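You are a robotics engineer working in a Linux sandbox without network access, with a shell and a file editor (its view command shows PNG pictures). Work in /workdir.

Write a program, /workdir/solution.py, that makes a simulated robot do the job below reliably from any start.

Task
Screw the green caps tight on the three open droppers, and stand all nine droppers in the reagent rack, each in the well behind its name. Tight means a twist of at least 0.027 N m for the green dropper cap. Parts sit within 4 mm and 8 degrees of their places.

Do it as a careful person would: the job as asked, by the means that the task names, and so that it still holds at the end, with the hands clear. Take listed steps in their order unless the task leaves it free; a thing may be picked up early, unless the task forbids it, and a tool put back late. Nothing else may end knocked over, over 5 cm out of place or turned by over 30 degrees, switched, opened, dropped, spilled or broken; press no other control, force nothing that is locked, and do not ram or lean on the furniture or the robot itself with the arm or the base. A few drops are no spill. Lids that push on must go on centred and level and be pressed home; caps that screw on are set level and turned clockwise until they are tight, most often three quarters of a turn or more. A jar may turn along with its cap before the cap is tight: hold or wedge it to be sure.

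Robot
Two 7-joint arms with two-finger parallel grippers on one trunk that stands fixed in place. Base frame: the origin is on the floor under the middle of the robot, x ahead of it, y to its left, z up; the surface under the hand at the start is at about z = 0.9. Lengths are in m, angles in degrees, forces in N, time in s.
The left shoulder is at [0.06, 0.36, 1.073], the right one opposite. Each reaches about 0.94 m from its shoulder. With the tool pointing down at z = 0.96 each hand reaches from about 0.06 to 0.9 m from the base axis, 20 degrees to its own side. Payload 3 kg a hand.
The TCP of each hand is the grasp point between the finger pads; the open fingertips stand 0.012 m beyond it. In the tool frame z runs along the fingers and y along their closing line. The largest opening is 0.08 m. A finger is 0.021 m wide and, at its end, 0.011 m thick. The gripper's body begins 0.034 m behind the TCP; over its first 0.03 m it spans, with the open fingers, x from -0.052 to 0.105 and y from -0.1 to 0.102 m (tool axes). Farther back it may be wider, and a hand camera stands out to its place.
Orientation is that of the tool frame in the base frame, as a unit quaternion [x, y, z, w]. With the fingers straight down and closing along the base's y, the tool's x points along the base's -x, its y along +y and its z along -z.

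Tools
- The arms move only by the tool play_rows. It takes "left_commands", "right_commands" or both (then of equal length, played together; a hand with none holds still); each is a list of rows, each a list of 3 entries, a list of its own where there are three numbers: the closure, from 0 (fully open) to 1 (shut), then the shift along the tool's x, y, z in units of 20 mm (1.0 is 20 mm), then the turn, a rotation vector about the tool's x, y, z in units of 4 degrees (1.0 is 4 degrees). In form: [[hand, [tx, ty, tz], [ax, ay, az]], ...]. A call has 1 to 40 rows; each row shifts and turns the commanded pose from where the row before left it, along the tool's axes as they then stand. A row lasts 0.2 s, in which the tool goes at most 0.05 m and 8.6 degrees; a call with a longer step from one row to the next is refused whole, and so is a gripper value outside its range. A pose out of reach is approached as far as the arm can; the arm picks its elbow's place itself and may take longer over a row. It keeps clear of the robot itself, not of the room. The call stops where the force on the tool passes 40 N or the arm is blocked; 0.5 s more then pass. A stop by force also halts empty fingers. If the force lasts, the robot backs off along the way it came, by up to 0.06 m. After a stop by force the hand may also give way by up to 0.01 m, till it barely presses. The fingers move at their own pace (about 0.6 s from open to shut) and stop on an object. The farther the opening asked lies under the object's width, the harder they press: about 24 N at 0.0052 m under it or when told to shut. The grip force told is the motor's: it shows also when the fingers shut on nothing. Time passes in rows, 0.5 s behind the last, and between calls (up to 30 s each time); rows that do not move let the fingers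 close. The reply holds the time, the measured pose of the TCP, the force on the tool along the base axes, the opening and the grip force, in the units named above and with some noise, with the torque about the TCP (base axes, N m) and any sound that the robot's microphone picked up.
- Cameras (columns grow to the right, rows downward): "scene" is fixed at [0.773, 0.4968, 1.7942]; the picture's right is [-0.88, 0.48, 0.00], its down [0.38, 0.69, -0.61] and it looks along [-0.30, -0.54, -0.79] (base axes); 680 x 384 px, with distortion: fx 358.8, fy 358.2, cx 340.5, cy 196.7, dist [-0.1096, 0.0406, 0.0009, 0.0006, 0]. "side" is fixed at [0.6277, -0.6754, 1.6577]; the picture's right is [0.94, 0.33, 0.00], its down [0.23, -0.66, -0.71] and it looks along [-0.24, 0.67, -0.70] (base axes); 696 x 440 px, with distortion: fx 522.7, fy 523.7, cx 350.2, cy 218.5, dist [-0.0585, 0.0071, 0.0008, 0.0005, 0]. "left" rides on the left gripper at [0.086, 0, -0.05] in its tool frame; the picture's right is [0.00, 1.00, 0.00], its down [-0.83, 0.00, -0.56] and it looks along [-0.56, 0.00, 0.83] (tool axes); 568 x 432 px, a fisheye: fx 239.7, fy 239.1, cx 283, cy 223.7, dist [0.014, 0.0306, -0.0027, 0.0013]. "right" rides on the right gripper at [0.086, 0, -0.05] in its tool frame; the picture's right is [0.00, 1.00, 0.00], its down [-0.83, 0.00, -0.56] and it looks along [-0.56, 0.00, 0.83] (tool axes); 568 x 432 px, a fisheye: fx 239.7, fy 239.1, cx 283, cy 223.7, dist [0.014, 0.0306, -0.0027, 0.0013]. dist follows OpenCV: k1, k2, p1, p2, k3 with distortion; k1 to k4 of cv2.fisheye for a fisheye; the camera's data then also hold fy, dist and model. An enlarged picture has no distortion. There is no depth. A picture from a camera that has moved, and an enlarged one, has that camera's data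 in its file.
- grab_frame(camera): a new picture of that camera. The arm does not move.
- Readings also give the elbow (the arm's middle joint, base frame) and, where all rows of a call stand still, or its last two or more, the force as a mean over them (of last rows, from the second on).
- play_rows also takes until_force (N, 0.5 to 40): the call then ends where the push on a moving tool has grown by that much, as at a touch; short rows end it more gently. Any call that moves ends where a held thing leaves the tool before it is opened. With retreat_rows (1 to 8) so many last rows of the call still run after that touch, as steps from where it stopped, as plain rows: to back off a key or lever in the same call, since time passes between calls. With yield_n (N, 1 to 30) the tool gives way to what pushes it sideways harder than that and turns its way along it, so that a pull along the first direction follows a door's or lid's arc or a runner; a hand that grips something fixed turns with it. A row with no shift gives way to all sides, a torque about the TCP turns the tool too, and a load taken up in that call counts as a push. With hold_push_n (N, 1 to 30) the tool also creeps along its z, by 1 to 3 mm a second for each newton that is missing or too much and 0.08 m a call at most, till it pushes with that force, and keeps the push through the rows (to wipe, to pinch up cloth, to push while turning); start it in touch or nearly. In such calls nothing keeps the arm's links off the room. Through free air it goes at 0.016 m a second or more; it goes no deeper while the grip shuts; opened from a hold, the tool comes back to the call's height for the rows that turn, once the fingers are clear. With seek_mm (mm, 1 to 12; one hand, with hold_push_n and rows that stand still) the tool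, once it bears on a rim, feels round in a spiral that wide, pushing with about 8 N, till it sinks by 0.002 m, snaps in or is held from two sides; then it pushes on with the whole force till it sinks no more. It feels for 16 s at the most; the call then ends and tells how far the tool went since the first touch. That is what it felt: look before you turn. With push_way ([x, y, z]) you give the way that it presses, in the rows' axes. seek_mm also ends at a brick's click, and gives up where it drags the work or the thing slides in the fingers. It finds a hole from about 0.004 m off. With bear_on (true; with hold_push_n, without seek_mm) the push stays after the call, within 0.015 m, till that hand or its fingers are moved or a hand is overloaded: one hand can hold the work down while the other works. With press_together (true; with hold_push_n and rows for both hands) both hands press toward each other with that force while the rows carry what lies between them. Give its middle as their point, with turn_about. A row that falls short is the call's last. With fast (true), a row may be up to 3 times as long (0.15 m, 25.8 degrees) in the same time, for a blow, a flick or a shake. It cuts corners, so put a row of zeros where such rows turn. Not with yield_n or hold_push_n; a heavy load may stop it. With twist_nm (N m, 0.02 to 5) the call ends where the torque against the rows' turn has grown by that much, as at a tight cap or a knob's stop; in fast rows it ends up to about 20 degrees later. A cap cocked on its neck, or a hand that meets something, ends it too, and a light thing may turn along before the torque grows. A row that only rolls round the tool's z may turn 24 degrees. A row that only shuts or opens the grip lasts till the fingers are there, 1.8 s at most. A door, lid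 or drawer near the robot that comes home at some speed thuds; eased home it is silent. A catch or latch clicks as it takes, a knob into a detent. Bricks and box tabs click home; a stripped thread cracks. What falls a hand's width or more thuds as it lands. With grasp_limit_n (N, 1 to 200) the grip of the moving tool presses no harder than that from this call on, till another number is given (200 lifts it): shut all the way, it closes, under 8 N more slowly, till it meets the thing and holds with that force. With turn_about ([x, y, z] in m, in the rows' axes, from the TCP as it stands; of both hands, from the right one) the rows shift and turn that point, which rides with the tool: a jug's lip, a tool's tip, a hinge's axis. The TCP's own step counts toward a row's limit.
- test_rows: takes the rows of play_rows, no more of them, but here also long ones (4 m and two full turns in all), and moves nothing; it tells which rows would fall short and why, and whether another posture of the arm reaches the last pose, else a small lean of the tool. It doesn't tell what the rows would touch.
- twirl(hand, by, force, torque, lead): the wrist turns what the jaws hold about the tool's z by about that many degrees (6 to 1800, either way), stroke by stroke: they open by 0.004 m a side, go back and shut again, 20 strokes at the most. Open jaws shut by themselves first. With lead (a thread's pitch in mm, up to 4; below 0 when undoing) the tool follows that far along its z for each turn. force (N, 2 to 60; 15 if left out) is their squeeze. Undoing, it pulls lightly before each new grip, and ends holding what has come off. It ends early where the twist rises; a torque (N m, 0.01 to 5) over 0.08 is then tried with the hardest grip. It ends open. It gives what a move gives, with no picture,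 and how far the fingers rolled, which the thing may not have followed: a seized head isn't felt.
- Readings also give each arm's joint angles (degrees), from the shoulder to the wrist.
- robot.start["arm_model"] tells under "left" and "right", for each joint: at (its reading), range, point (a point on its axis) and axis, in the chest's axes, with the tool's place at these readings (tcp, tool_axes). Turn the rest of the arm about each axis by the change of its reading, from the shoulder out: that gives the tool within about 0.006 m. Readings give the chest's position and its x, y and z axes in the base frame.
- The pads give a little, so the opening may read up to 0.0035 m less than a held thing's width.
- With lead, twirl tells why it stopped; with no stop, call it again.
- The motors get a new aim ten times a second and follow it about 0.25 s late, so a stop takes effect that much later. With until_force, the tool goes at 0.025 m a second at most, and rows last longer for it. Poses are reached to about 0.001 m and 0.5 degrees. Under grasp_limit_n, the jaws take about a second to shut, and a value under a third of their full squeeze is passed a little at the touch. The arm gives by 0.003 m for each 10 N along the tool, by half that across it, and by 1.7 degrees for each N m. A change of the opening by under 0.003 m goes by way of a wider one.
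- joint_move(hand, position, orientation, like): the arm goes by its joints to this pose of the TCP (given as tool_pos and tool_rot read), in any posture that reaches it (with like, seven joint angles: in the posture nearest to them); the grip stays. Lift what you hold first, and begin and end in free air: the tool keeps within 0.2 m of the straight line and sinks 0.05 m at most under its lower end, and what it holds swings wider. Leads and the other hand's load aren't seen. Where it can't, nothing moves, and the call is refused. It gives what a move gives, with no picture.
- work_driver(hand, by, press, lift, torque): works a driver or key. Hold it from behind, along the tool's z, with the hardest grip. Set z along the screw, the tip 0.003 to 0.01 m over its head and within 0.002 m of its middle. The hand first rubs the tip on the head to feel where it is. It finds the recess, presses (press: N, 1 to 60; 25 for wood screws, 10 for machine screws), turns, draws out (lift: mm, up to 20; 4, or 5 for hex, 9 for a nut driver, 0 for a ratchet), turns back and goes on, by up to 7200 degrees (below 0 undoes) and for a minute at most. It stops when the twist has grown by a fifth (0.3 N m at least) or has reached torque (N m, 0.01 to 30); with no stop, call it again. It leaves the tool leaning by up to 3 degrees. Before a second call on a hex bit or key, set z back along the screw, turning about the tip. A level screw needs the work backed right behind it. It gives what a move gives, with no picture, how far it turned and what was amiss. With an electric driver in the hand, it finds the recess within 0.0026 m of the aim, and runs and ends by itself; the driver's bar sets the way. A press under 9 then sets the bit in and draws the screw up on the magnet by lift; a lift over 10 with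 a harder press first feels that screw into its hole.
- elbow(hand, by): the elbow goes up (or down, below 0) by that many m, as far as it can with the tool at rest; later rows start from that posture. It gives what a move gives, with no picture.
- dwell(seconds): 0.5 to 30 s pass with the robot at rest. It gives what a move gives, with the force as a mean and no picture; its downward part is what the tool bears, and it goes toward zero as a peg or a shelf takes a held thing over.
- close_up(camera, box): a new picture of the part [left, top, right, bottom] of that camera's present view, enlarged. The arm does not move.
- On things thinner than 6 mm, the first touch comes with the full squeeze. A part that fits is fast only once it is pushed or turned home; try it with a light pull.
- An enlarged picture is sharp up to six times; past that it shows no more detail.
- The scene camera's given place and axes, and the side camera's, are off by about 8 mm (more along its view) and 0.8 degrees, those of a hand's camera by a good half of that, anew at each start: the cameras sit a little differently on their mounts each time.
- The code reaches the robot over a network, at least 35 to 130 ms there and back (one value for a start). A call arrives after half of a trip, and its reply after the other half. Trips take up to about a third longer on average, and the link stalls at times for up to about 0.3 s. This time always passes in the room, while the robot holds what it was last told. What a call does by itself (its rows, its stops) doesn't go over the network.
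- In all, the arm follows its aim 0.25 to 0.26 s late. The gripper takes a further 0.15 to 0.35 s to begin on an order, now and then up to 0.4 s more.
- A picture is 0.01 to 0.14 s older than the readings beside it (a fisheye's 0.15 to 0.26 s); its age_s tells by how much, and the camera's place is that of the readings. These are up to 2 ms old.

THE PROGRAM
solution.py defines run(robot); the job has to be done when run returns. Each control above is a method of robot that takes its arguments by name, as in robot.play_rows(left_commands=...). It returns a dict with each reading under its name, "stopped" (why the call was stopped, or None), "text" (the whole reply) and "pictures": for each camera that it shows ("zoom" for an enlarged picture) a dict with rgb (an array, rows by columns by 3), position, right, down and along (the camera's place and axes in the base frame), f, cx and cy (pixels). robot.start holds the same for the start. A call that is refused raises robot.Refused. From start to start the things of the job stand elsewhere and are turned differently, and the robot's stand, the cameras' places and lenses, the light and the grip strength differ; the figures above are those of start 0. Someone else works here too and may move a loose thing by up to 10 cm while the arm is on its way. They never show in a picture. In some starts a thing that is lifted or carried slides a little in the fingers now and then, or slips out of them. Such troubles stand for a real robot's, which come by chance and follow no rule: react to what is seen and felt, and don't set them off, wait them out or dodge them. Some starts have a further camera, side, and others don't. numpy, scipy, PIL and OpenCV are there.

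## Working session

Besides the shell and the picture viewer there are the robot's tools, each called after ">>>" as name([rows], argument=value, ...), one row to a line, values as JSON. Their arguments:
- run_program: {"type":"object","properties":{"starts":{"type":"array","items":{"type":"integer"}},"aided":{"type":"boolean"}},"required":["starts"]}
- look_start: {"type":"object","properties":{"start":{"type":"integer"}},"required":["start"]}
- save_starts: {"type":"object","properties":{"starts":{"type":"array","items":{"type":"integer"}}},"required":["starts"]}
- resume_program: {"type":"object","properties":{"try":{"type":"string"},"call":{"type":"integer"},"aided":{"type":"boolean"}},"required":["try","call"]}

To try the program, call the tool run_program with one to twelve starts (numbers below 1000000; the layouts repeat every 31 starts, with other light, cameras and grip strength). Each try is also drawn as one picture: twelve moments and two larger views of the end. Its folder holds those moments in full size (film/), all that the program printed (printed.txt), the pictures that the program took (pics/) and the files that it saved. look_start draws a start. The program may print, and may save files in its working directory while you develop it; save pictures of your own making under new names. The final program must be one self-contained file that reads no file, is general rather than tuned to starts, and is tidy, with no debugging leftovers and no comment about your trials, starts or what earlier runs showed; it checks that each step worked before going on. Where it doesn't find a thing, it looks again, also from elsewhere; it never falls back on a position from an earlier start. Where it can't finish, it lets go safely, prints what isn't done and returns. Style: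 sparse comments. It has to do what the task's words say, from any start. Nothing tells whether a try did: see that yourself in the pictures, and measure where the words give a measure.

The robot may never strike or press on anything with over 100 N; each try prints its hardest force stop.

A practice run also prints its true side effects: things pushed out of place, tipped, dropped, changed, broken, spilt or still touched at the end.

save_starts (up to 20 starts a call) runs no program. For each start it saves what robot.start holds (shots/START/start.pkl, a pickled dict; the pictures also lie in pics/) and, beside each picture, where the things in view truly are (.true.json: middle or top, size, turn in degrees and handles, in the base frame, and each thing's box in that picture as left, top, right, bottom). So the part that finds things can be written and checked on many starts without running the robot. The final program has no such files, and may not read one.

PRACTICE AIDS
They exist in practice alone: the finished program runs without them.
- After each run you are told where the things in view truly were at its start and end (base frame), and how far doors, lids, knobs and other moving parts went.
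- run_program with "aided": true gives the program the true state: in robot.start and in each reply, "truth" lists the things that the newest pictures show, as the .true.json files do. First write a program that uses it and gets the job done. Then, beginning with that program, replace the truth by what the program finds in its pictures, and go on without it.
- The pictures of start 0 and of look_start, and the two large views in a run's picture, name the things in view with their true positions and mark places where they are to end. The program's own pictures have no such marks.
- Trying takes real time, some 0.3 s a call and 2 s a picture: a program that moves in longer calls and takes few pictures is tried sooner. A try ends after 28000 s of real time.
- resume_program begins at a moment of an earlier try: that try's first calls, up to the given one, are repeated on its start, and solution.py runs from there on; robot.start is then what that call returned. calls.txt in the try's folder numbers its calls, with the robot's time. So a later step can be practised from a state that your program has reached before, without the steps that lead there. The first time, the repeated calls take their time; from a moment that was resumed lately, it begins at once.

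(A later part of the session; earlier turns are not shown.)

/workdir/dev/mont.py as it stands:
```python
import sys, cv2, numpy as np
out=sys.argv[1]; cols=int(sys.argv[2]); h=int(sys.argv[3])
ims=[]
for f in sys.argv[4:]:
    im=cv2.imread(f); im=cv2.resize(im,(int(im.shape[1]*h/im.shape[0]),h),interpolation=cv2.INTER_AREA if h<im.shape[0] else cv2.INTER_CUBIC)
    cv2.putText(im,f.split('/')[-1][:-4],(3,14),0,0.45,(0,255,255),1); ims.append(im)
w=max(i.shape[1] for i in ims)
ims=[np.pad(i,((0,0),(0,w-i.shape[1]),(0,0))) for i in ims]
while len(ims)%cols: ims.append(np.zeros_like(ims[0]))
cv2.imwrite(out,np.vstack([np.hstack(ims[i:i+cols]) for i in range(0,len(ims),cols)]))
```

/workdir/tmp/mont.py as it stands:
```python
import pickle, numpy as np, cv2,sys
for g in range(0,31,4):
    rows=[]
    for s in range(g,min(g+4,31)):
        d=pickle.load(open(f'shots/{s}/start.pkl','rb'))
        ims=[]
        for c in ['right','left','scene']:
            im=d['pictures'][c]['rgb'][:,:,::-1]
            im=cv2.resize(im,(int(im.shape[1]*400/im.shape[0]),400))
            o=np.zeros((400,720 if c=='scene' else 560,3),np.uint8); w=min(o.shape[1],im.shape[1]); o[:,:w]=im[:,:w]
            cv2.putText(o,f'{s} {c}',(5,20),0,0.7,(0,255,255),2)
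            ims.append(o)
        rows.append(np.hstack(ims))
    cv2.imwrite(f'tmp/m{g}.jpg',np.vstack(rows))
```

View /workdir/tmp/m.jpg

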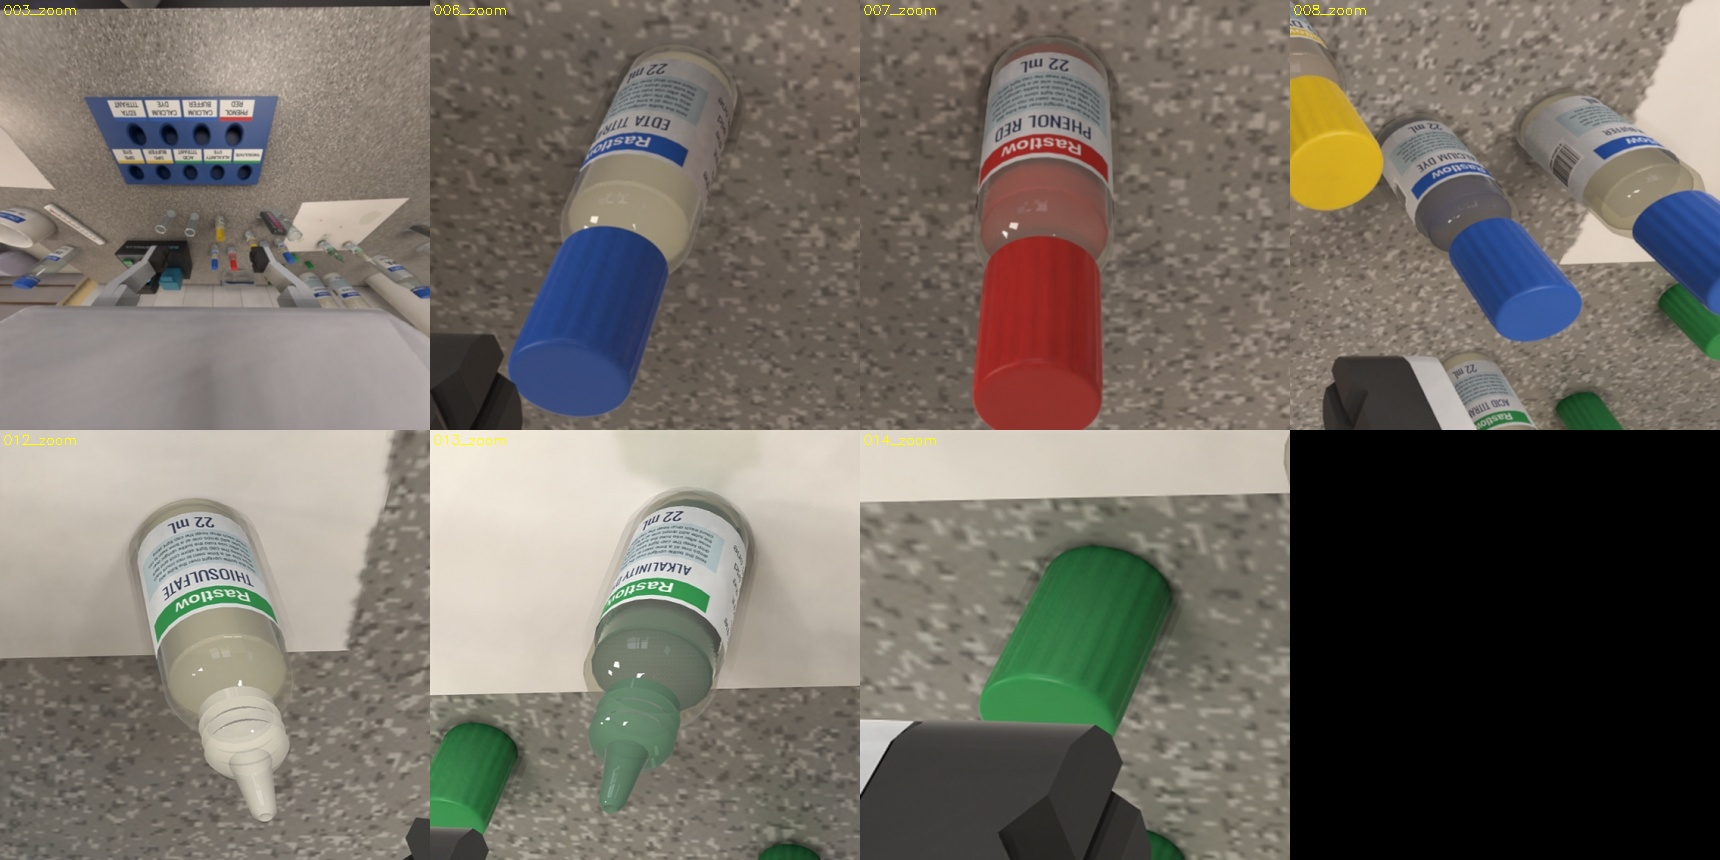

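```bash
mkdir -p /workdir/src; cd /workdir; cat > src/p0_head.py <<'EOF'
"""Caps the three open droppers and stands all nine in the reagent rack."""
import cv2
import numpy as np
from scipy import ndimage
from scipy.optimize import least_squares, linear_sum_assignment
from scipy.spatial.transform import Rotation

HANDS = ('left', 'right')
TABLE = 0.9
UP = np.array([0.0, 0.0, 1.0])
EOF
cat > src/p1_view.py <<'EOF'


def unit(v):
    return v / np.linalg.norm(v, axis=-1, keepdims=True)


def at(xy, z):
    return np.array([xy[0], xy[1], z], float)


def heading(degrees):
    return np.array([np.cos(np.radians(degrees)), np.sin(np.radians(degrees))])


def bearing(v):
    return np.degrees(np.arctan2(v[1], v[0]))


def wrap(degrees):
    return (degrees + 180.0) % 360.0 - 180.0


def grid(low, high, step):
    xs, ys = (np.arange(a, b + step / 2, step) for a, b in zip(low, high))
    return np.stack(np.meshgrid(xs, ys, indexing='ij'), -1)


def lifted(xy, z):
    return np.concatenate([xy, np.broadcast_to(z, xy.shape[:-1])[..., None]], -1)


def grey(rgb):
    return rgb.astype(np.float32).mean(-1)


class View:
    """A hand camera's picture. `mount` corrects the camera's given place and axes."""

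    def __init__(self, picture, hand, mount=np.zeros(6)):
        self.picture, self.hand = picture, hand
        self.rgb = np.asarray(picture['rgb'])
        self.focal = np.array([picture['f'], picture.get('fy', picture['f'])])
        self.centre = np.array([picture['cx'], picture['cy']])
        self.fisheye = picture['dist'] if picture.get('model') == 'fisheye' else None
        self.place(mount)

    def place(self, mount):
        given = np.array([self.picture[k] for k in ('right', 'down', 'along')], float).T
        given = Rotation.from_matrix(given).as_matrix()
        self.eye = np.asarray(self.picture['position'], float) + given @ mount[:3]
        self.axes = given @ Rotation.from_rotvec(mount[3:]).as_matrix()

    def _bend(self, angle):
        k, a2 = self.fisheye, angle * angle
        return angle * (1 + a2 * (k[0] + a2 * (k[1] + a2 * (k[2] + a2 * k[3]))))

    def project(self, points):
        local = (np.asarray(points, float) - self.eye) @ self.axes
        if self.fisheye is None:
            return local[..., :2] / np.maximum(local[..., 2:], 1e-6) * self.focal + self.centre
        radius = np.linalg.norm(local[..., :2], axis=-1, keepdims=True) + 1e-12
        angle = np.minimum(np.arctan2(radius, local[..., 2:]), 1.6)
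        return local[..., :2] / radius * self._bend(angle) * self.focal + self.centre

    def rays(self, pixels):
        flat = (np.asarray(pixels, float) - self.centre) / self.focal
        if self.fisheye is None:
            return unit(lifted(flat, 1.0)) @ self.axes.T
        radius = np.linalg.norm(flat, axis=-1) + 1e-12
        table = np.linspace(0, 1.6, 800)
        angle = np.interp(radius, self._bend(table), table)
        return lifted(flat * (np.sin(angle) / radius)[..., None], np.cos(angle)) @ self.axes.T

    def on_level(self, pixels, z):
        rays = self.rays(pixels)
        return self.eye + rays * (z - self.eye[2]) / rays[..., 2:]

    def sample(self, image, points):
        pixels = self.project(points).astype(np.float32)
        shape = pixels.shape[:-1]
        count = int(np.prod(shape))
        padded = np.zeros((-(-count // 512) * 512, 2), np.float32)
        padded[:count] = pixels.reshape(-1, 2)
        values = cv2.remap(image, padded.reshape(-1, 512, 2), None, cv2.INTER_LINEAR)
        return values.reshape(len(padded), -1)[:count].reshape(shape + image.shape[2:])
EOF
cat > dev/lib.py <<'EOF'
import glob, json, os, sys, pickle, time
import numpy as np, cv2
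from PIL import Image
def build(parts=None):
    files = sorted(glob.glob('/workdir/src/p*.py'))
    if parts: files = [f for f in files if os.path.basename(f)[:2] in parts]
    return ''.join(open(f).read() for f in files)
def load(parts=None):
    import types
    m = types.ModuleType('sol'); sys.modules['sol'] = m
    src = build(parts); open('/workdir/tmp/_sol.py', 'w').write(src)
    exec(compile(src, '/workdir/tmp/_sol.py', 'exec'), m.__dict__)
    return m
def pic(path):
    d = json.load(open(path.replace('.png', '.json')))
    d['rgb'] = np.array(Image.open(path).convert('RGB'))
    return d
def save(name, rgb, scale=1):
    rgb = np.clip(rgb, 0, 255).astype(np.uint8)
    if scale != 1: rgb = cv2.resize(rgb, None, fx=scale, fy=scale, interpolation=cv2.INTER_NEAREST if scale >= 2 else cv2.INTER_AREA)
    Image.fromarray(rgb).save(name)
EOF
cat > dev/t1.py <<'EOF'
from lib import *
S = load()
# mean and std of fisheye pictures to see the fixed parts
for st in (1,3):
  out=[]
  for h in S.HANDS:
    P=[pic(f)['rgb'].astype(np.float32) for f in sorted(glob.glob(f'/workdir/runs/011_start{st}/pics/*_{h}.png'))]
    out.append(np.mean(P,0))
    print(st,h,{k:v for k,v in pic(f'/workdir/runs/011_start{st}/pics/000_{h}.png').items() if k in('f','cx','cy','fy','dist')}, P[0].shape)
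  save(f'/workdir/tmp/mean{st}.png',np.hstack(out))
sh=set()
for s in range(31):
    d=pickle.load(open(f'/workdir/shots/{s}/start.pkl','rb'))
    for h in S.HANDS:
        p=d['pictures'][h]; R=S.Rotation.from_quat(d[h+'_tool_rot']).as_matrix()
        print(s,h,p['rgb'].shape,p['f'],p['cx'],p['cy'],p.get('model'),np.round(R.T@(np.array(p['position'])-d[h+'_tool_pos']),4),np.round(R.T@p['along'],3), list(d['pictures'].keys()), d[h+'_tool_pos']) if h=='left' or s<3 else None
EOF
cd dev; python3 t1.py; python3 mont.py ../tmp/m.jpg 1 432 ../tmp/mean1.png ../tmp/mean3.png
```

```text
1 left {'f': 239.7, 'cx': 283.0, 'cy': 223.7, 'fy': 239.1, 'dist': [0.014, 0.0306, -0.0027, 0.0013]} (432, 568, 3)
1 right {'f': 239.7, 'cx': 283.0, 'cy': 223.7, 'fy': 239.1, 'dist': [0.014, 0.0306, -0.0027, 0.0013]} (432, 568, 3)
3 left {'f': 239.7, 'cx': 283.0, 'cy': 223.7, 'fy': 239.1, 'dist': [0.014, 0.0306, -0.0027, 0.0013]} (432, 568, 3)
3 right {'f': 239.7, 'cx': 283.0, 'cy': 223.7, 'fy': 239.1, 'dist': [0.014, 0.0306, -0.0027, 0.0013]} (432, 568, 3)
0 left (432, 568, 3) 239.7 283.0 223.7 fisheye [ 0.0855 -0.0006 -0.0506] [-0.562 -0.     0.827] ['scene', 'right', 'left', 'side'] [0.6075, 0.2391, 1.2065]
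0 right (432, 568, 3) 239.7 283.0 223.7 fisheye [ 0.0856 -0.0014 -0.0506] [-0.562  0.     0.827] ['scene', 'right', 'left', 'side'] [0.4916, -0.2331, 1.2113]
1 left (432, 568, 3) 239.7 283.0 223.7 fisheye [ 0.0856  0.0009 -0.0503] [-0.562 -0.001  0.827] ['scene', 'right', 'left', 'side'] [0.5673, 0.1962, 1.2386]
1 right (432, 568, 3) 239.7 283.0 223.7 fisheye [ 0.0848  0.0002 -0.0504] [-0.562 -0.001  0.827] ['scene', 'right', 'left', 'side'] [0.5454, -0.262, 1.1757]
2 left (432, 568, 3) 239.7 283.0 223.7 fisheye [ 0.0868 -0.0008 -0.0508] [-0.562  0.001  0.827] ['scene', 'right', 'left', 'side'] [0.5893, 0.2332, 1.1811]
2 right (432, 568, 3) 239.7 283.0 223.7 fisheye [ 0.0875  0.     -0.0505] [-0.562  0.001  0.827] ['scene', 'right', 'left', 'side'] [0.5315, -0.2216, 1.2552]
3 left (432, 568, 3) 239.7 283.0 223.7 fisheye [ 0.0854  0.0005 -0.0507] [-0.562 -0.     0.827] ['scene', 'right', 'left', 'side'] [0.6715, 0.1904, 1.1913]
4 left (432, 568, 3) 239.7 283.0 223.7 fisheye [ 0.0864  0.0006 -0.0506] [-0.562  0.     0.827] ['scene', 'right', 'left', 'side'] [0.5034, 0.2222, 1.166]
5 left (432, 568, 3) 239.7 283.0 223.7 fisheye [ 0.0861 -0.0008 -0.0507] [-0.562  0.     0.827] ['scene', 'right', 'left', 'side'] [0.4836, 0.2636, 1.2474]
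6 left (432, 568, 3) 239.7 283.0 223.7 fisheye [ 0.0858 -0.0006 -0.0505] [-0.564  0.     0.826] ['scene', 'right', 'left', 'side'] [0.5801, 0.2819, 1.2019]
7 left (432, 568, 3) 239.7 283.0 223.7 fisheye [ 0.0861  0.0007 -0.0507] [-0.562  0.002  0.827] ['scene', 'right', 'left', 'side'] [0.4913, 0.2399, 1.1774]
8 left (432, 568, 3) 239.7 283.0 223.7 fisheye [ 0.0869  0.0001 -0.0505] [-0.562 -0.001  0.827] ['scene', 'right', 'left', 'side'] [0.5453, 0.1577, 1.1744]
9 left (432, 568, 3) 239.7 283.0 223.7 fisheye [ 0.0867  0.0001 -0.0506] [-0.562  0.     0.827] ['scene', 'right', 'left', 'side'] [0.6403, 0.1784, 1.1738]
10 left (432, 568, 3) 239.7 283.0 223.7 fisheye [ 0.0854  0.0009 -0.0508] [-0.562 -0.001  0.827] ['scene', 'right', 'left', 'side'] [0.4911, 0.3696, 1.1699]
11 left (432, 568, 3) 239.7 283.0 223.7 fisheye [ 0.0851 -0.0001 -0.0507] [-0.563  0.     0.826] ['scene', 'right', 'left', 'side'] [0.4402, 0.264, 1.1993]
12 left (432, 568, 3) 239.7 283.0 223.7 fisheye [ 0.0869 -0.0008 -0.0506] [-0.562 -0.001  0.827] ['scene', 'right', 'left', 'side'] [0.4519, 0.2771, 1.1624]
13 left (432, 568, 3) 239.7 283.0 223.7 fisheye [ 0.0865  0.0008 -0.0504] [-0.561  0.     0.828] ['scene', 'right', 'left', 'side'] [0.5232, 0.2974, 1.1542]
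14 left (432, 568, 3) 239.7 283.0 223.7 fisheye [ 0.0861 -0.0007 -0.0504] [-0.563  0.     0.826] ['scene', 'right', 'left', 'side'] [0.5316, 0.4325, 1.1984]
15 left (432, 568, 3) 239.7 283.0 223.7 fisheye [ 0.0868 -0.0007 -0.0503] [-0.562 -0.001  0.827] ['scene', 'right', 'left', 'side'] [0.4889, 0.1945, 1.1697]
16 left (432, 568, 3) 239.7 283.0 223.7 fisheye [ 0.0872 -0.0005 -0.0504] [-0.562  0.     0.827] ['scene', 'right', 'left', 'side'] [0.624, 0.2319, 1.1476]
17 left (432, 568, 3) 239.7 283.0 223.7 fisheye [ 0.0857  0.0008 -0.0506] [-0.562  0.     0.827] ['scene', 'right', 'left', 'side'] [0.532, 0.2134, 1.2553]
18 left (432, 568, 3) 239.7 283.0 223.7 fisheye [ 0.0867 -0.0003 -0.0507] [-0.562 -0.002  0.827] ['scene', 'right', 'left', 'side'] [0.5283, 0.0982, 1.231]
19 left (432, 568, 3) 239.7 283.0 223.7 fisheye [ 0.0865  0.0006 -0.0507] [-0.564  0.     0.826] ['scene', 'right', 'left', 'side'] [0.5981, 0.2271, 1.2334]
20 left (432, 568, 3) 239.7 283.0 223.7 fisheye [ 0.0859 -0.0009 -0.0509] [-0.562  0.001  0.827] ['scene', 'right', 'left', 'side'] [0.6093, 0.3251, 1.1508]
21 left (432, 568, 3) 239.7 283.0 223.7 fisheye [ 0.0859 -0.0007 -0.0508] [-0.562  0.     0.827] ['scene', 'right', 'left', 'side'] [0.5334, 0.2197, 1.1871]
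22 left (432, 568, 3) 239.7 283.0 223.7 fisheye [ 0.0868  0.0005 -0.0507] [-0.562  0.001  0.827] ['scene', 'right', 'left', 'side'] [0.5173, 0.1165, 1.2304]
23 left (432, 568, 3) 239.7 283.0 223.7 fisheye [ 0.0852  0.     -0.0506] [-0.562  0.     0.827] ['scene', 'right', 'left', 'side'] [0.5031, 0.1037, 1.2127]
24 left (432, 568, 3) 239.7 283.0 223.7 fisheye [ 0.0869 -0.0006 -0.0503] [-0.562  0.     0.827] ['scene', 'right', 'left', 'side'] [0.6155, 0.2254, 1.1963]
25 left (432, 568, 3) 239.7 283.0 223.7 fisheye [ 0.0872  0.001  -0.0505] [-0.564  0.002  0.826] ['scene', 'right', 'left', 'side'] [0.5549, 0.2892, 1.1676]
26 left (432, 568, 3) 239.7 283.0 223.7 fisheye [ 0.0854  0.0003 -0.0506] [-0.565 -0.001  0.825] ['scene', 'right', 'left', 'side'] [0.6032, 0.2244, 1.2354]
27 left (432, 568, 3) 239.7 283.0 223.7 fisheye [ 0.086   0.0003 -0.0505] [-0.562  0.     0.827] ['scene', 'right', 'left', 'side'] [0.5234, 0.2278, 1.1575]
28 left (432, 568, 3) 239.7 283.0 223.7 fisheye [ 0.0855 -0.0004 -0.0505] [-0.562  0.001  0.827] ['scene', 'right', 'left', 'side'] [0.5045, 0.1037, 1.1958]
29 left (432, 568, 3) 239.7 283.0 223.7 fisheye [ 0.0854 -0.0001 -0.0506] [-0.562  0.     0.827] ['scene', 'right', 'left', 'side'] [0.61, 0.2493, 1.154]
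30 left (432, 568, 3) 239.7 283.0 223.7 fisheye [ 0.0857 -0.0009 -0.0507] [-0.562  0.     0.828] ['scene', 'right', 'left', 'side'] [0.4735, 0.1061, 1.2082]
```

View /workdir/tmp/m.jpg

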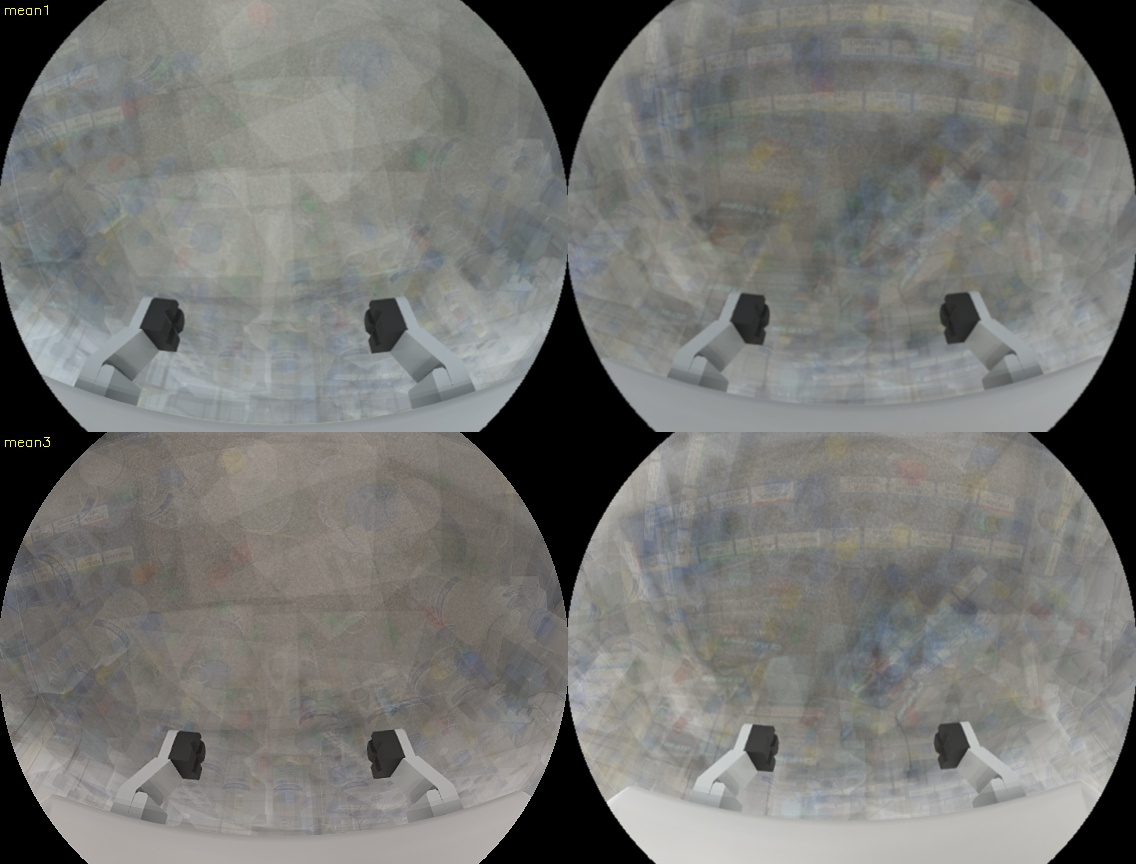

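```bash
cd /workdir; cat > dev/t2.py <<'EOF'
from lib import *
import re
S = load()
Rc=np.array([[0,1,0],[-0.8272,0,-0.5619],[-0.5619,0,0.8272]]).T  # camera axes in tool
for st in (1,3,12):
  L=open(f'/workdir/runs/011_start{st}/printed.txt').read().split('\n')
  for h in S.HANDS:
    ps=[json.loads(re.search(r' p (\[.*?\])',l).group(1)) for l in L if l.startswith(h)]
    fs=sorted(glob.glob(f'/workdir/runs/011_start{st}/pics/*_{h}.png'))[1:]
    for p,f in zip(ps,fs):
        d=pic(f); A=np.array([d['right'],d['down'],d['along']]).T
        R=A@Rc.T
        tcp=np.array(d['position'])-R@[0.086,0,-0.05]
        print(st,h,np.round((tcp-p)*1000,1),np.round(R.T@(tcp-p)*1000,1), round(S.bearing(-R[:,0])))
EOF
cd dev; python3 t2.py
```

```text
1 left [0.3 0.8 0.4] [-0.3  0.8 -0.4] 0
1 left [0.2 0.4 0.8] [-0.2  0.4 -0.8] 0
1 left [0.9 0.5 0.8] [-1.  -0.6 -0.6] 70
1 left [0.5 0.1 0.7] [-0.3 -0.4 -0.7] 70
1 left [0.1 0.7 0.8] [-0.   0.7 -0.8] -10
1 left [0.2 0.6 1.1] [ 0.6  0.2 -1.1] -90
1 left [0.6 0.8 0.9] [ 0.8 -0.7 -0.8] -170
1 left [0.8 0.7 0.5] [ 1.  -0.6 -0.3] -170
1 left [0.5 0.8 0.3] [ 0.9 -0.2 -0.3] -130
1 right [1.3 0.1 0.3] [-1.3  0.1 -0.3] 0
1 right [ 1.4 -0.1  0.5] [-1.4 -0.1 -0.5] 0
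1 right [1.5 0.3 0.5] [-0.3  1.5 -0.4] -70
1 right [1.2 0.2 0.5] [-0.2  1.2 -0.5] -70
1 right [1.2 0.2 0.6] [-1.3 -0.  -0.6] 10
1 right [1.3 0.  0.5] [-0.  -1.3 -0.5] 90
1 right [1.5 0.4 0.8] [ 1.6 -0.7 -0.4] 170
1 right [1.7 0.5 0.5] [ 1.7 -0.8 -0.2] 170
1 right [1.3 0.4 0.7] [ 0.5 -1.3 -0.7] 130
3 left [0.5 0.6 0.7] [-0.5  0.6 -0.7] 0
3 left [0.5 0.5 0.7] [-0.5  0.5 -0.7] 0
3 left [0.9 0.3 0.4] [-0.6 -0.7 -0.3] 70
3 left [0.7 0.4 0.5] [-0.6 -0.5 -0.5] 70
3 left [0.8 0.6 0.5] [-0.7  0.8 -0.5] -10
3 left [1.1 0.7 0.8] [ 0.7  1.1 -0.7] -90
3 left [1.  0.5 0.7] [ 1.2 -0.3 -0.5] -170
3 left [1.  0.3 0.4] [ 1.2 -0.1 -0.1] -170
3 left [1.  0.9 0.8] [ 1.3  0.2 -0.8] -130
3 right [ 3.7 -0.5 -2.8] [-3.7 -0.5  2.8] 0
3 right [ 3.7 -0.4 -2.9] [-3.7 -0.4  2.9] 0
3 right [ 2.9 -3.1 -2.5] [-3.1  1.6  3.5] -70
3 right [ 2.5 -2.2 -2.9] [-3.   1.5  2.9] -70
3 right [ 3.4 -0.2 -3. ] [-3.3 -0.7  3. ] 10
3 right [ 1.4  1.7 -3. ] [-1.7 -1.4  3. ] 90
3 right [-0.  -0.2 -3.4] [-0.9  0.2  3.3] 170
3 right [-0.3  0.2 -3.1] [-0.9 -0.1  2.9] 170
3 right [-0.2  1.1 -3.2] [-1.  -0.6  3.2] 130
12 left [-1.  -1.1  0.4] [ 1.  -1.1 -0.4] 0
12 left [-0.7 -0.8  0.9] [ 0.7 -0.8 -0.9] 0
12 left [-0.7 -1.   0.5] [ 1.   0.3 -0.8] 70
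12 left [-0.2 -1.7  0.4] [ 1.6 -0.4 -0.4] 70
12 left [-0.7 -1.   0.7] [ 0.5 -1.1 -0.7] -10
12 left [-0.5 -0.5  0.6] [-0.5 -0.5 -0.6] -90
12 left [-0.4 -0.9  0.8] [-0.4  0.8 -0.9] -170
12 left [-0.8 -0.4  0.8] [-0.6  0.3 -1. ] -170
12 left [-0.7 -0.5  0.7] [-0.8 -0.2 -0.7] -130
12 right [-1.5 -0.3  0.3] [ 1.5 -0.3 -0.3] 0
12 right [-1.8 -0.3  0.8] [ 1.8 -0.3 -0.8] 0
12 right [-1.9  0.1  0.7] [ 0.6 -1.8 -0.8] -70
12 right [-1.5 -0.   0.6] [ 0.5 -1.4 -0.6] -70
12 right [-2.  -0.1  0.5] [ 2.   0.2 -0.5] 10
12 right [-1.5 -0.7  0.2] [ 0.7  1.5 -0.2] 90
12 right [-1.6 -0.1  0.7] [-1.3  0.4 -1.1] 170
12 right [-1.6 -0.1  0.4] [-1.5  0.3 -0.7] 170
12 right [-1.3 -0.4  0.4] [-0.5  1.3 -0.4] 130
```

```bash
cd /workdir; python3 - <<'EOF'
s=open('src/p1_view.py').read()
s+='''
    def shows(self, points):
        """Which points lie in the picture, clear of its rim and of the gripper."""
        pixels = self.project(points)
        flat = (pixels - self.centre) / self.focal
        inside = ((pixels > 2) & (pixels < np.array(self.rgb.shape[1::-1]) - 3)).all(-1)
        if self.fisheye is None:
            return inside & ((np.asarray(points) - self.eye) @ self.axes[:, 2] > 0)
        return inside & (np.linalg.norm(flat, axis=-1) < 1.13) & (flat[..., 1] < 0.25)
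'''
open('src/p1_view.py','w').write(s)
EOF
cat > src/p2_calib.py <<'EOF'


AREA = (np.array([0.22, -0.60]), np.array([1.0, 0.62]))


def band_pass(image, fine, coarse):
    return cv2.GaussianBlur(image, (0, 0), fine) - cv2.GaussianBlur(image, (0, 0), coarse)


def peak_offset(scores, index):
    """Sub-cell place of a maximum."""
    place = np.array(index, float)
    for axis, step in enumerate(np.eye(scores.ndim, dtype=int)):
        if 0 < index[axis] < scores.shape[axis] - 1:
            low, mid, high = (scores[tuple(index + k * step)] for k in (-1, 0, 1))
            if 2 * mid - low - high > 1e-9:
                place[axis] += (high - low) / (2 * (2 * mid - low - high))
    return place


def summit(scores):
    return np.array(np.unravel_index(np.argmax(scores), scores.shape))


def counter_matches(views, search):
    """Pixels of two views that show the same spot of the counter's pattern."""
    cells = lifted(grid(*AREA, 0.001), TABLE)
    half, plans = 16, []
    for view in views:
        seen = view.shows(cells) & (np.linalg.norm(cells[..., :2] - view.eye[:2], axis=-1) < 0.27)
        size = 2 * (half + search) + 1
        seen = cv2.erode(seen.astype(np.uint8), np.ones((size, size), np.uint8), borderValue=0)
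        pattern = band_pass(np.log(view.sample(grey(view.rgb), cells) + 10), 0.8, 2.5)
        plans.append((np.clip(pattern, -0.08, 0.08), seen[::30, ::30] > 0))
    matches = []
    for a, (first, seen_a) in enumerate(plans):
        for b, (second, seen_b) in enumerate(plans[:a]):
            spots, wide = [], half + search
            for i, j in np.argwhere(seen_a & seen_b) * 30:
                scores = cv2.matchTemplate(second[i - wide:i + wide + 1, j - wide:j + wide + 1],
                                           first[i - half:i + half + 1, j - half:j + half + 1],
                                           cv2.TM_CCOEFF_NORMED)
                best = summit(scores)
                if scores.max() > 0.45 and (scores > 0.7 * scores.max()).sum() < 16 and max(abs(best - search)) < search:
                    spots.append([cells[i, j], cells[i, j] + at(peak_offset(scores, best) - search, 0) * 0.001])
            if spots:
                spots = np.array(spots)
                matches.append((views[a], views[a].project(spots[:, 0]), views[b], views[b].project(spots[:, 1])))
    return matches


def calibrate(views):
    """Finds how the camera really sits on its mount, so that its views of the counter agree."""
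    mount = np.zeros(6)

    def misfit(trial):
        for view in views:
            view.place(trial)
        gaps = [(a.on_level(p, TABLE) - b.on_level(q, TABLE))[:, :2].ravel() for a, p, b, q in matches]
        return np.concatenate(gaps + [trial * np.repeat([0.03, 0.01], 3)]) * 1000

    for search in (22, 4):
        matches = counter_matches(views, search)
        if sum(len(match[1]) for match in matches) < 30:
            return None
        for scale in (2.0, 0.3):
            mount = least_squares(misfit, mount, loss='cauchy', f_scale=scale, x_scale=0.005).x
        gaps = misfit(mount)
    print('DBG calib', len(gaps) // 2, np.median(abs(gaps)).round(3), (mount * np.repeat([1000, 57.3], 3)).round(2))
    return mount if np.median(abs(gaps)) < 0.6 else None
EOF
cat > dev/t3.py <<'EOF'
from lib import *
S = load()
M={}
for st in (1,3,12,15):
  for h in S.HANDS:
    V=[S.View(pic(f),h) for f in sorted(glob.glob(f'/workdir/runs/011_start{st}/pics/*_{h}.png'))[1:]]
    t=time.time(); M[st,h]=S.calibrate(V); print(st,h,time.time()-t)
    S.calibrate([S.View(v.picture,h) for v in V[::2]]);S.calibrate([S.View(v.picture,h) for v in V[1::2]])
pickle.dump(M,open('/workdir/tmp/mounts.pkl','wb'))
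EOF
cd dev; python3 t3.py
```

```text
DBG calib 814 0.243 [ 5.61 -0.97  6.53 -0.59 -0.04  0.36]
1 left 10.51113772392273
DBG calib 193 0.166 [ 5.57 -0.41  6.83 -0.48 -0.05  0.4 ]
DBG calib 91 0.132 [ 5.23  0.02  7.31 -0.44 -0.01  0.45]
DBG calib 959 0.157 [-1.47  0.98 -0.67  0.15  0.15 -0.05]
1 right 10.675348281860352
DBG calib 256 0.135 [-1.4   0.78 -0.72  0.13  0.13 -0.01]
DBG calib 122 0.081 [-1.45  1.14 -0.65  0.18  0.16 -0.08]
DBG calib 861 0.178 [-0.9  -3.68 -5.66 -0.12 -0.    0.19]
3 left 9.659607410430908
DBG calib 210 0.125 [-0.92 -3.3  -5.47 -0.05  0.02  0.18]
DBG calib 91 0.085 [-0.91 -3.54 -5.85 -0.09 -0.02  0.11]
DBG calib 972 0.228 [ -2.79  -2.04 -15.41  -0.27   0.28   0.37]
3 right 10.22935962677002
DBG calib 263 0.123 [ -2.6   -2.22 -16.03  -0.32   0.24   0.37]
DBG calib 125 0.096 [ -2.92  -2.09 -14.8   -0.23   0.31   0.38]
DBG calib 859 0.188 [-2.38  6.01 -0.41 -0.24  0.32  0.3 ]
12 left 9.631667137145996
DBG calib 197 0.141 [-2.3   6.05 -0.57 -0.24  0.3   0.28]
DBG calib 98 0.113 [-1.25  7.24  0.71 -0.09  0.18  0.41]
DBG calib 901 0.155 [ 1.19 -1.28 -1.25 -0.02  0.34 -0.31]
12 right 12.717713117599487
DBG calib 244 0.12 [ 1.09 -1.61 -1.24 -0.08  0.37 -0.29]
DBG calib 104 0.082 [ 0.77 -0.96 -1.29  0.02  0.39 -0.32]
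DBG calib 812 0.151 [ 2.28  1.    5.51 -0.4  -0.18 -0.12]
15 left 11.62416934967041
DBG calib 189 0.135 [ 2.12  1.35  5.54 -0.34 -0.17 -0.08]
DBG calib 90 0.076 [ 2.2   1.74  5.89 -0.27 -0.18 -0.13]
DBG calib 890 0.157 [ 4.03 -0.87  0.02 -0.74  0.18  0.2 ]
15 right 9.849828958511353
DBG calib 228 0.134 [ 3.95 -1.16  0.01 -0.79  0.2   0.21]
DBG calib 112 0.072 [ 3.94 -0.78  0.07 -0.71  0.2   0.19]
```

```bash
cd /workdir; cat >> dev/lib.py <<'EOF'
def survey(S, st, run='011'):
    M = pickle.load(open('/workdir/tmp/mounts.pkl', 'rb'))
    V = [S.View(pic(f), h, M[st, h]) for h in S.HANDS for f in sorted(glob.glob(f'/workdir/runs/{run}_start{st}/pics/*_{h}.png'))[1:]]
    T = json.load(open(f'/workdir/runs/{run}_start{st}/truth.json'))
    return V, T
EOF
cat > dev/t4.py <<'EOF'
from lib import *
S = load()
out=[]
for st in (1,3,12,15):
    V,T=survey(S,st)
    r=[t for t in T if 'rack' in t['name']][0]; print(r)
    c=np.array(r['centre'][:2])
    G=S.lifted(S.grid(c-[0.08,0.16],c+[0.08,0.16],0.0004),0.93)[::-1,::-1]
    v=min([v for v in V if v.shows(G[::50,::50]).all()],key=lambda v:np.linalg.norm(v.eye[:2]-c))
    out.append(v.sample(v.rgb,G))
save('/workdir/tmp/a.png',np.vstack([np.hstack(out[:2]),np.hstack(out[2:])]))
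print(sorted(set(t['name'] for t in T)))
EOF
cd dev; python3 t4.py
```

```text
Traceback (most recent call last):
  File "/workdir/dev/t4.py", line 6, in <module>
    r=[t for t in T if 'rack' in t['name']][0]; print(r)
      ~~~~~~~~~~~~~~~~~~~~~~~~~~~~~~~~~~~~~^^^
IndexError: list index out of range
```

View /workdir/tmp/a.png

```text
The path /workdir/tmp/a.png does not exist. Please provide a valid path.
```

```bash
cd /workdir; cat > dev/t4a.py <<'EOF'
from lib import *
N={}
for s in range(31):
    for f in glob.glob(f'/workdir/shots/{s}/pics/*.true.json'):
        for t in json.load(open(f))['things']:
            N.setdefault(t['name'],{})[s]=t
for n in N: print(n,len(N[n]),list(N[n].values())[0])
for n in N:
    if 'rack' in n: print({s:(t['centre'][:2],t['yaw']) for s,t in N[n].items()})
EOF
cd dev; python3 t4a.py; grep -i -m5 "rack\|well" ../runs/011_start3/printed.txt
```

```text
thiosulfate dropper 31 {'name': 'thiosulfate dropper', 'centre': [0.659, 0.276, 0.941], 'size': [0.026, 0.026, 0.081], 'yaw': -76.0, 'tilt': 0, 'foot_top_z': [0.901, 0.982], 'box': [301, 162, 323, 194]}
alkalinity dye dropper 31 {'name': 'alkalinity dye dropper', 'centre': [0.652, 0.18, 0.941], 'size': [0.026, 0.026, 0.081], 'yaw': -70.0, 'tilt': 0, 'foot_top_z': [0.901, 0.982], 'box': [233, 156, 256, 188]}
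acid titrant dropper 31 {'name': 'acid titrant dropper', 'centre': [0.778, 0.026, 0.94], 'size': [0.026, 0.026, 0.081], 'yaw': -51.0, 'tilt': 0, 'foot_top_z': [0.9, 0.981], 'box': [156, 224, 181, 258]}
dpd buffer dropper 31 {'name': 'dpd buffer dropper', 'centre': [0.547, -0.194, 0.94], 'size': [0.026, 0.026, 0.081], 'yaw': 129.0, 'tilt': 0, 'foot_top_z': [0.9, 0.981], 'box': [28, 117, 61, 144]}
dpd dye dropper 31 {'name': 'dpd dye dropper', 'centre': [0.608, -0.095, 0.94], 'size': [0.026, 0.026, 0.081], 'yaw': -114.0, 'tilt': 0, 'foot_top_z': [0.9, 0.981], 'box': [74, 141, 105, 169]}
phenol red dropper 31 {'name': 'phenol red dropper', 'centre': [0.685, -0.147, 0.94], 'size': [0.026, 0.026, 0.081], 'yaw': -87.0, 'tilt': 0, 'foot_top_z': [0.9, 0.981], 'box': [70, 183, 97, 208]}
calcium buffer dropper 31 {'name': 'calcium buffer dropper', 'centre': [0.642, 0.015, 0.94], 'size': [0.026, 0.026, 0.081], 'yaw': -106.0, 'tilt': 0, 'foot_top_z': [0.9, 0.981], 'box': [129, 154, 159, 183]}
calcium dye dropper 31 {'name': 'calcium dye dropper', 'centre': [0.652, -0.035, 0.94], 'size': [0.026, 0.026, 0.081], 'yaw': -81.0, 'tilt': 0, 'foot_top_z': [0.9, 0.981], 'box': [107, 163, 134, 189]}
edta titrant dropper 31 {'name': 'edta titrant dropper', 'centre': [0.68, -0.209, 0.94], 'size': [0.026, 0.026, 0.081], 'yaw': -70.0, 'tilt': 0, 'foot_top_z': [0.9, 0.981], 'box': [50, 182, 76, 206]}
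green dropper cap 31 {'name': 'green dropper cap', 'centre': [0.809, 0.095, 0.913], 'size': [0.021, 0.021, 0.027], 'yaw': -72.0, 'tilt': 0, 'foot_top_z': [0.9, 0.927], 'box': [201, 239, 215, 256]}
yellow dropper cap 29 {'name': 'yellow dropper cap', 'centre': [0.608, -0.095, 0.971], 'size': [0.021, 0.021, 0.027], 'yaw': -114.0, 'tilt': 0, 'foot_top_z': [0.958, 0.985], 'box': [61, 154, 83, 175]}
photometer vial 18 {'name': 'photometer vial', 'centre': [0.53, -0.34, 0.936], 'size': [0.025, 0.025, 0.072], 'yaw': -90.0, 'tilt': 0, 'foot_top_z': [0.9, 0.972], 'box': [0, 121, 20, 142]}
paper towel 5 {'name': 'paper towel', 'centre': [0.595, 0.18, 0.9], 'corners': [[0.712, 0.046, 0.9], [0.698, 0.325, 0.9], [0.478, 0.314, 0.9], [0.492, 0.034, 0.9]], 'top_z': 0.9, 'box': [131, 63, 360, 216]}
red dropper cap 4 {'name': 'red dropper cap', 'centre': [0.571, -0.12, 0.971], 'size': [0.021, 0.021, 0.027], 'yaw': -47.0, 'tilt': 0, 'foot_top_z': [0.958, 0.985], 'box': [41, 153, 65, 176]}
photometer lid 7 {'name': 'photometer lid', 'centre': [0.751, -0.36, 0.991], 'handles': [[0.712, -0.36, 1.002]], 'moves': 'turns', 'axis': [0.0, 1.0, 0.0], 'pivot': [0.79, -0.36, 0.965], 'now': 0.0, 'shut_open': [0.0, 88.0], 'box': [-5, 204, 39, 245]}
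blue dropper cap 16 {'name': 'blue dropper cap', 'centre': [0.756, -0.208, 0.971], 'size': [0.021, 0.021, 0.027], 'yaw': -82.0, 'tilt': 0, 'foot_top_z': [0.958, 0.985], 'box': [56, 212, 74, 229]}
spa sample bottle cap 3 {'name': 'spa sample bottle cap', 'centre': [0.75, 0.46, 1.023], 'size': [0.039, 0.039, 0.016], 'yaw': -84.0, 'tilt': 0, 'foot_top_z': [1.015, 1.031], 'box': [389, 267, 417, 294]}
pH comparator 2 {'name': 'pH comparator', 'centre': [0.572, 0.444, 0.947], 'size': [0.068, 0.038, 0.094], 'yaw': -82.0, 'tilt': 0, 'foot_top_z': [0.9, 0.994], 'box': [368, 122, 443, 172]}
zero button 2 {'name': 'zero button', 'centre': [0.68, -0.402, 0.966], 'handles': [[0.68, -0.402, 0.969]], 'moves': 'slides', 'axis': [0.0, 0.0, -1.0], 'now': -0.0, 'shut_open': [0.0, 0.003], 'box': [12, 249, 24, 259]}
reagent rack 3 {'name': 'reagent rack', 'centre': [0.418, -0.36, 0.915], 'size': [0.292, 0.132, 0.03], 'yaw': -90.0, 'tilt': 0, 'foot_top_z': [0.9, 0.93], 'box': [13, 14, 63, 85]}
chlorine comparator 1 {'name': 'chlorine comparator', 'centre': [0.528, -0.096, 0.947], 'size': [0.068, 0.038, 0.094], 'yaw': -96.0, 'tilt': 0, 'foot_top_z': [0.9, 0.994], 'box': [124, 161, 187, 212]}
{9: ([0.418, -0.36], -90.0), 18: ([0.368, -0.36], -90.0), 22: ([0.418, -0.31], -90.0)}
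```

```bash
cd /workdir; cat > dev/t4.py <<'EOF'
from lib import *
S = load()
out=[]
for st in (1,3,12,15):
    V,T=survey(S,st)
    G=S.lifted(S.grid(*S.AREA,0.004),0.93)
    votes=sum((v.shows(G)*((lambda c:(c[...,2]>1.4*c[...,0])&(c[...,2]>30))(v.sample(v.rgb,G).astype(float)))) for v in V)/np.maximum(sum(v.shows(G) for v in V),1)
    m=S.ndimage.binary_fill_holes(S.ndimage.binary_closing(votes>0.5,iterations=3)); l,n=S.ndimage.label(m); k=np.argmax(np.bincount(l.ravel())[1:])+1
    c=G[l==k].mean(0)[:2]; print(c)
    G=S.lifted(S.grid(c-[0.08,0.16],c+[0.08,0.16],0.0004),0.93)[::-1,::-1]
    v=max(V,key=lambda v:v.shows(G[::20,::20]).mean()-np.linalg.norm(v.eye[:2]-c))
    out.append(v.sample(v.rgb,G))
save('/workdir/tmp/a.png',np.vstack([np.hstack(out[:2]),np.hstack(out[2:])]))
print(sorted(set(t['name'] for t in T)))
EOF
cd dev; python3 t4.py
```

```text
[ 0.37875809 -0.26090584]
[ 0.37879889 -0.25907196]
[ 0.37550829 -0.16175322]
[ 0.37592709 -0.30554286]
['acid titrant dropper', 'alkalinity dye dropper', 'blue dropper cap', 'calcium buffer dropper', 'calcium dye dropper', 'chlorine comparator', 'chlorine standard bottle cap', 'distilled water bottle cap', 'dpd buffer dropper', 'dpd dye dropper', 'edta titrant dropper', 'green dropper cap', 'pH comparator', 'phenol red dropper', 'photometer lid', 'photometer vial', 'power button', 'reagent rack', 'red dropper cap', 'spa sample bottle cap', 'thiosulfate dropper', 'yellow dropper cap', 'zero button']
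```

View /workdir/tmp/a.png

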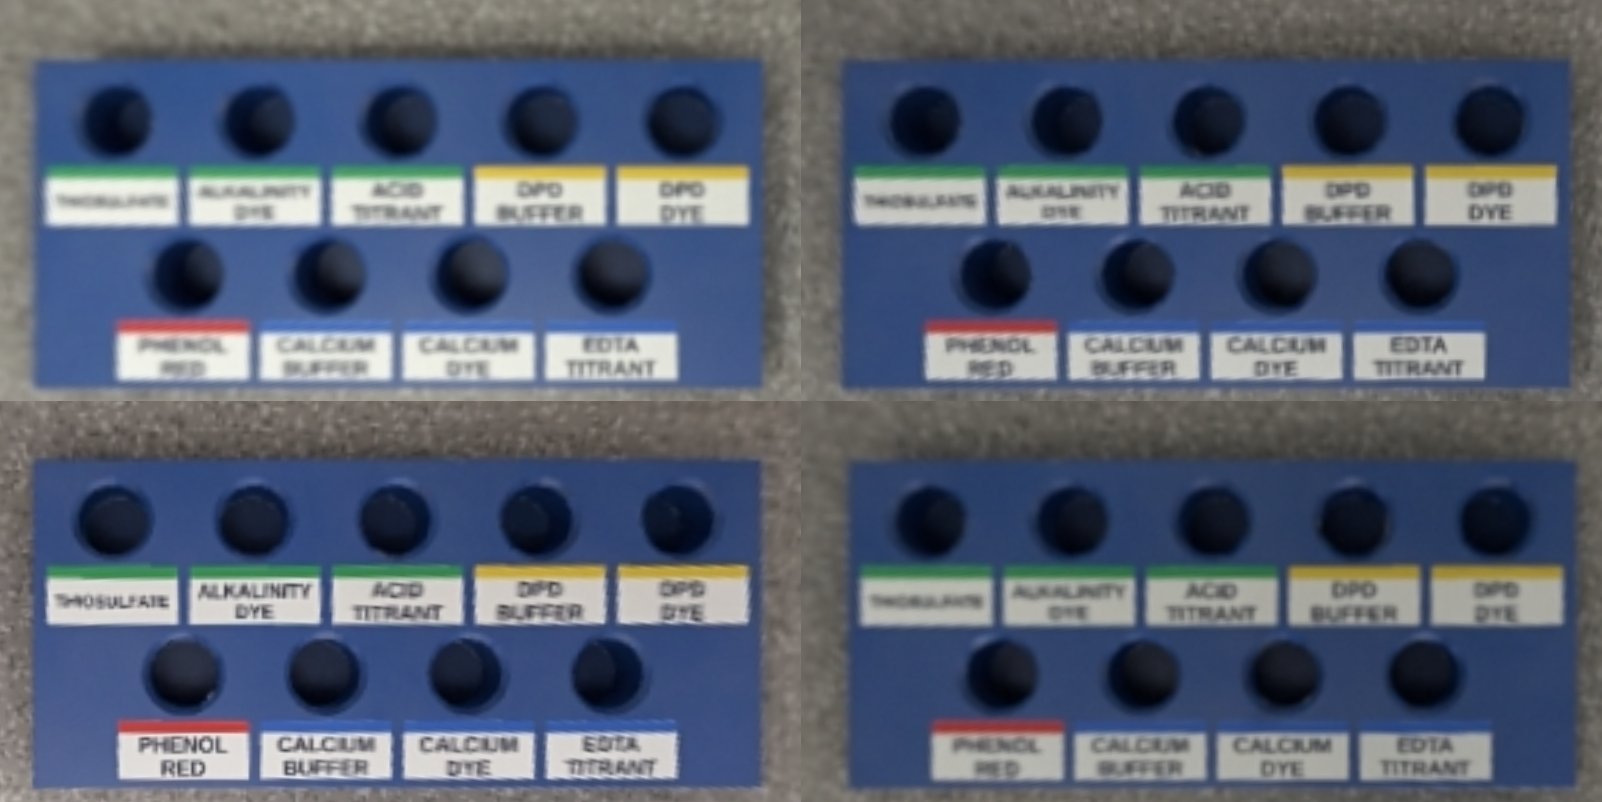

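```bash
cd /workdir; cat > dev/t5.py <<'EOF'
from lib import *
S = load()
import warnings; warnings.simplefilter('ignore')
st=int(sys.argv[1])
V,T=survey(S,st)
G=S.lifted(S.grid(*S.AREA,0.002),0.9)
O=[]
for v in V:
    seen=v.shows(G)&(np.linalg.norm(G[...,:2]-v.eye[:2],axis=-1)<0.6)
    c=np.log(v.sample(cv2.GaussianBlur(v.rgb.astype(np.float32),(0,0),0.6),G)+8); c[~seen]=np.nan; O.append(c)
O=np.array(O)
med=np.nanmedian(O,0)
for it in range(2):
    for o in O: o-=np.nanmedian((o-med).reshape(-1,3),0)
    med=np.nanmedian(O,0)
def im(a): return np.nan_to_num(np.exp(a)-8)[::-1,::-1]
def df(a): return np.nan_to_num(128+300*(a-med))[::-1,::-1]
save('/workdir/tmp/a.png',np.vstack([np.hstack([im(med),im(O[0]),df(O[0])]),np.hstack([df(O[1]),df(O[4]),df(O[7])]),np.hstack([df(O[10]),df(O[13]),df(O[15])])]))
EOF
cd dev; python3 t5.py 3
```

```text
(no output)
```

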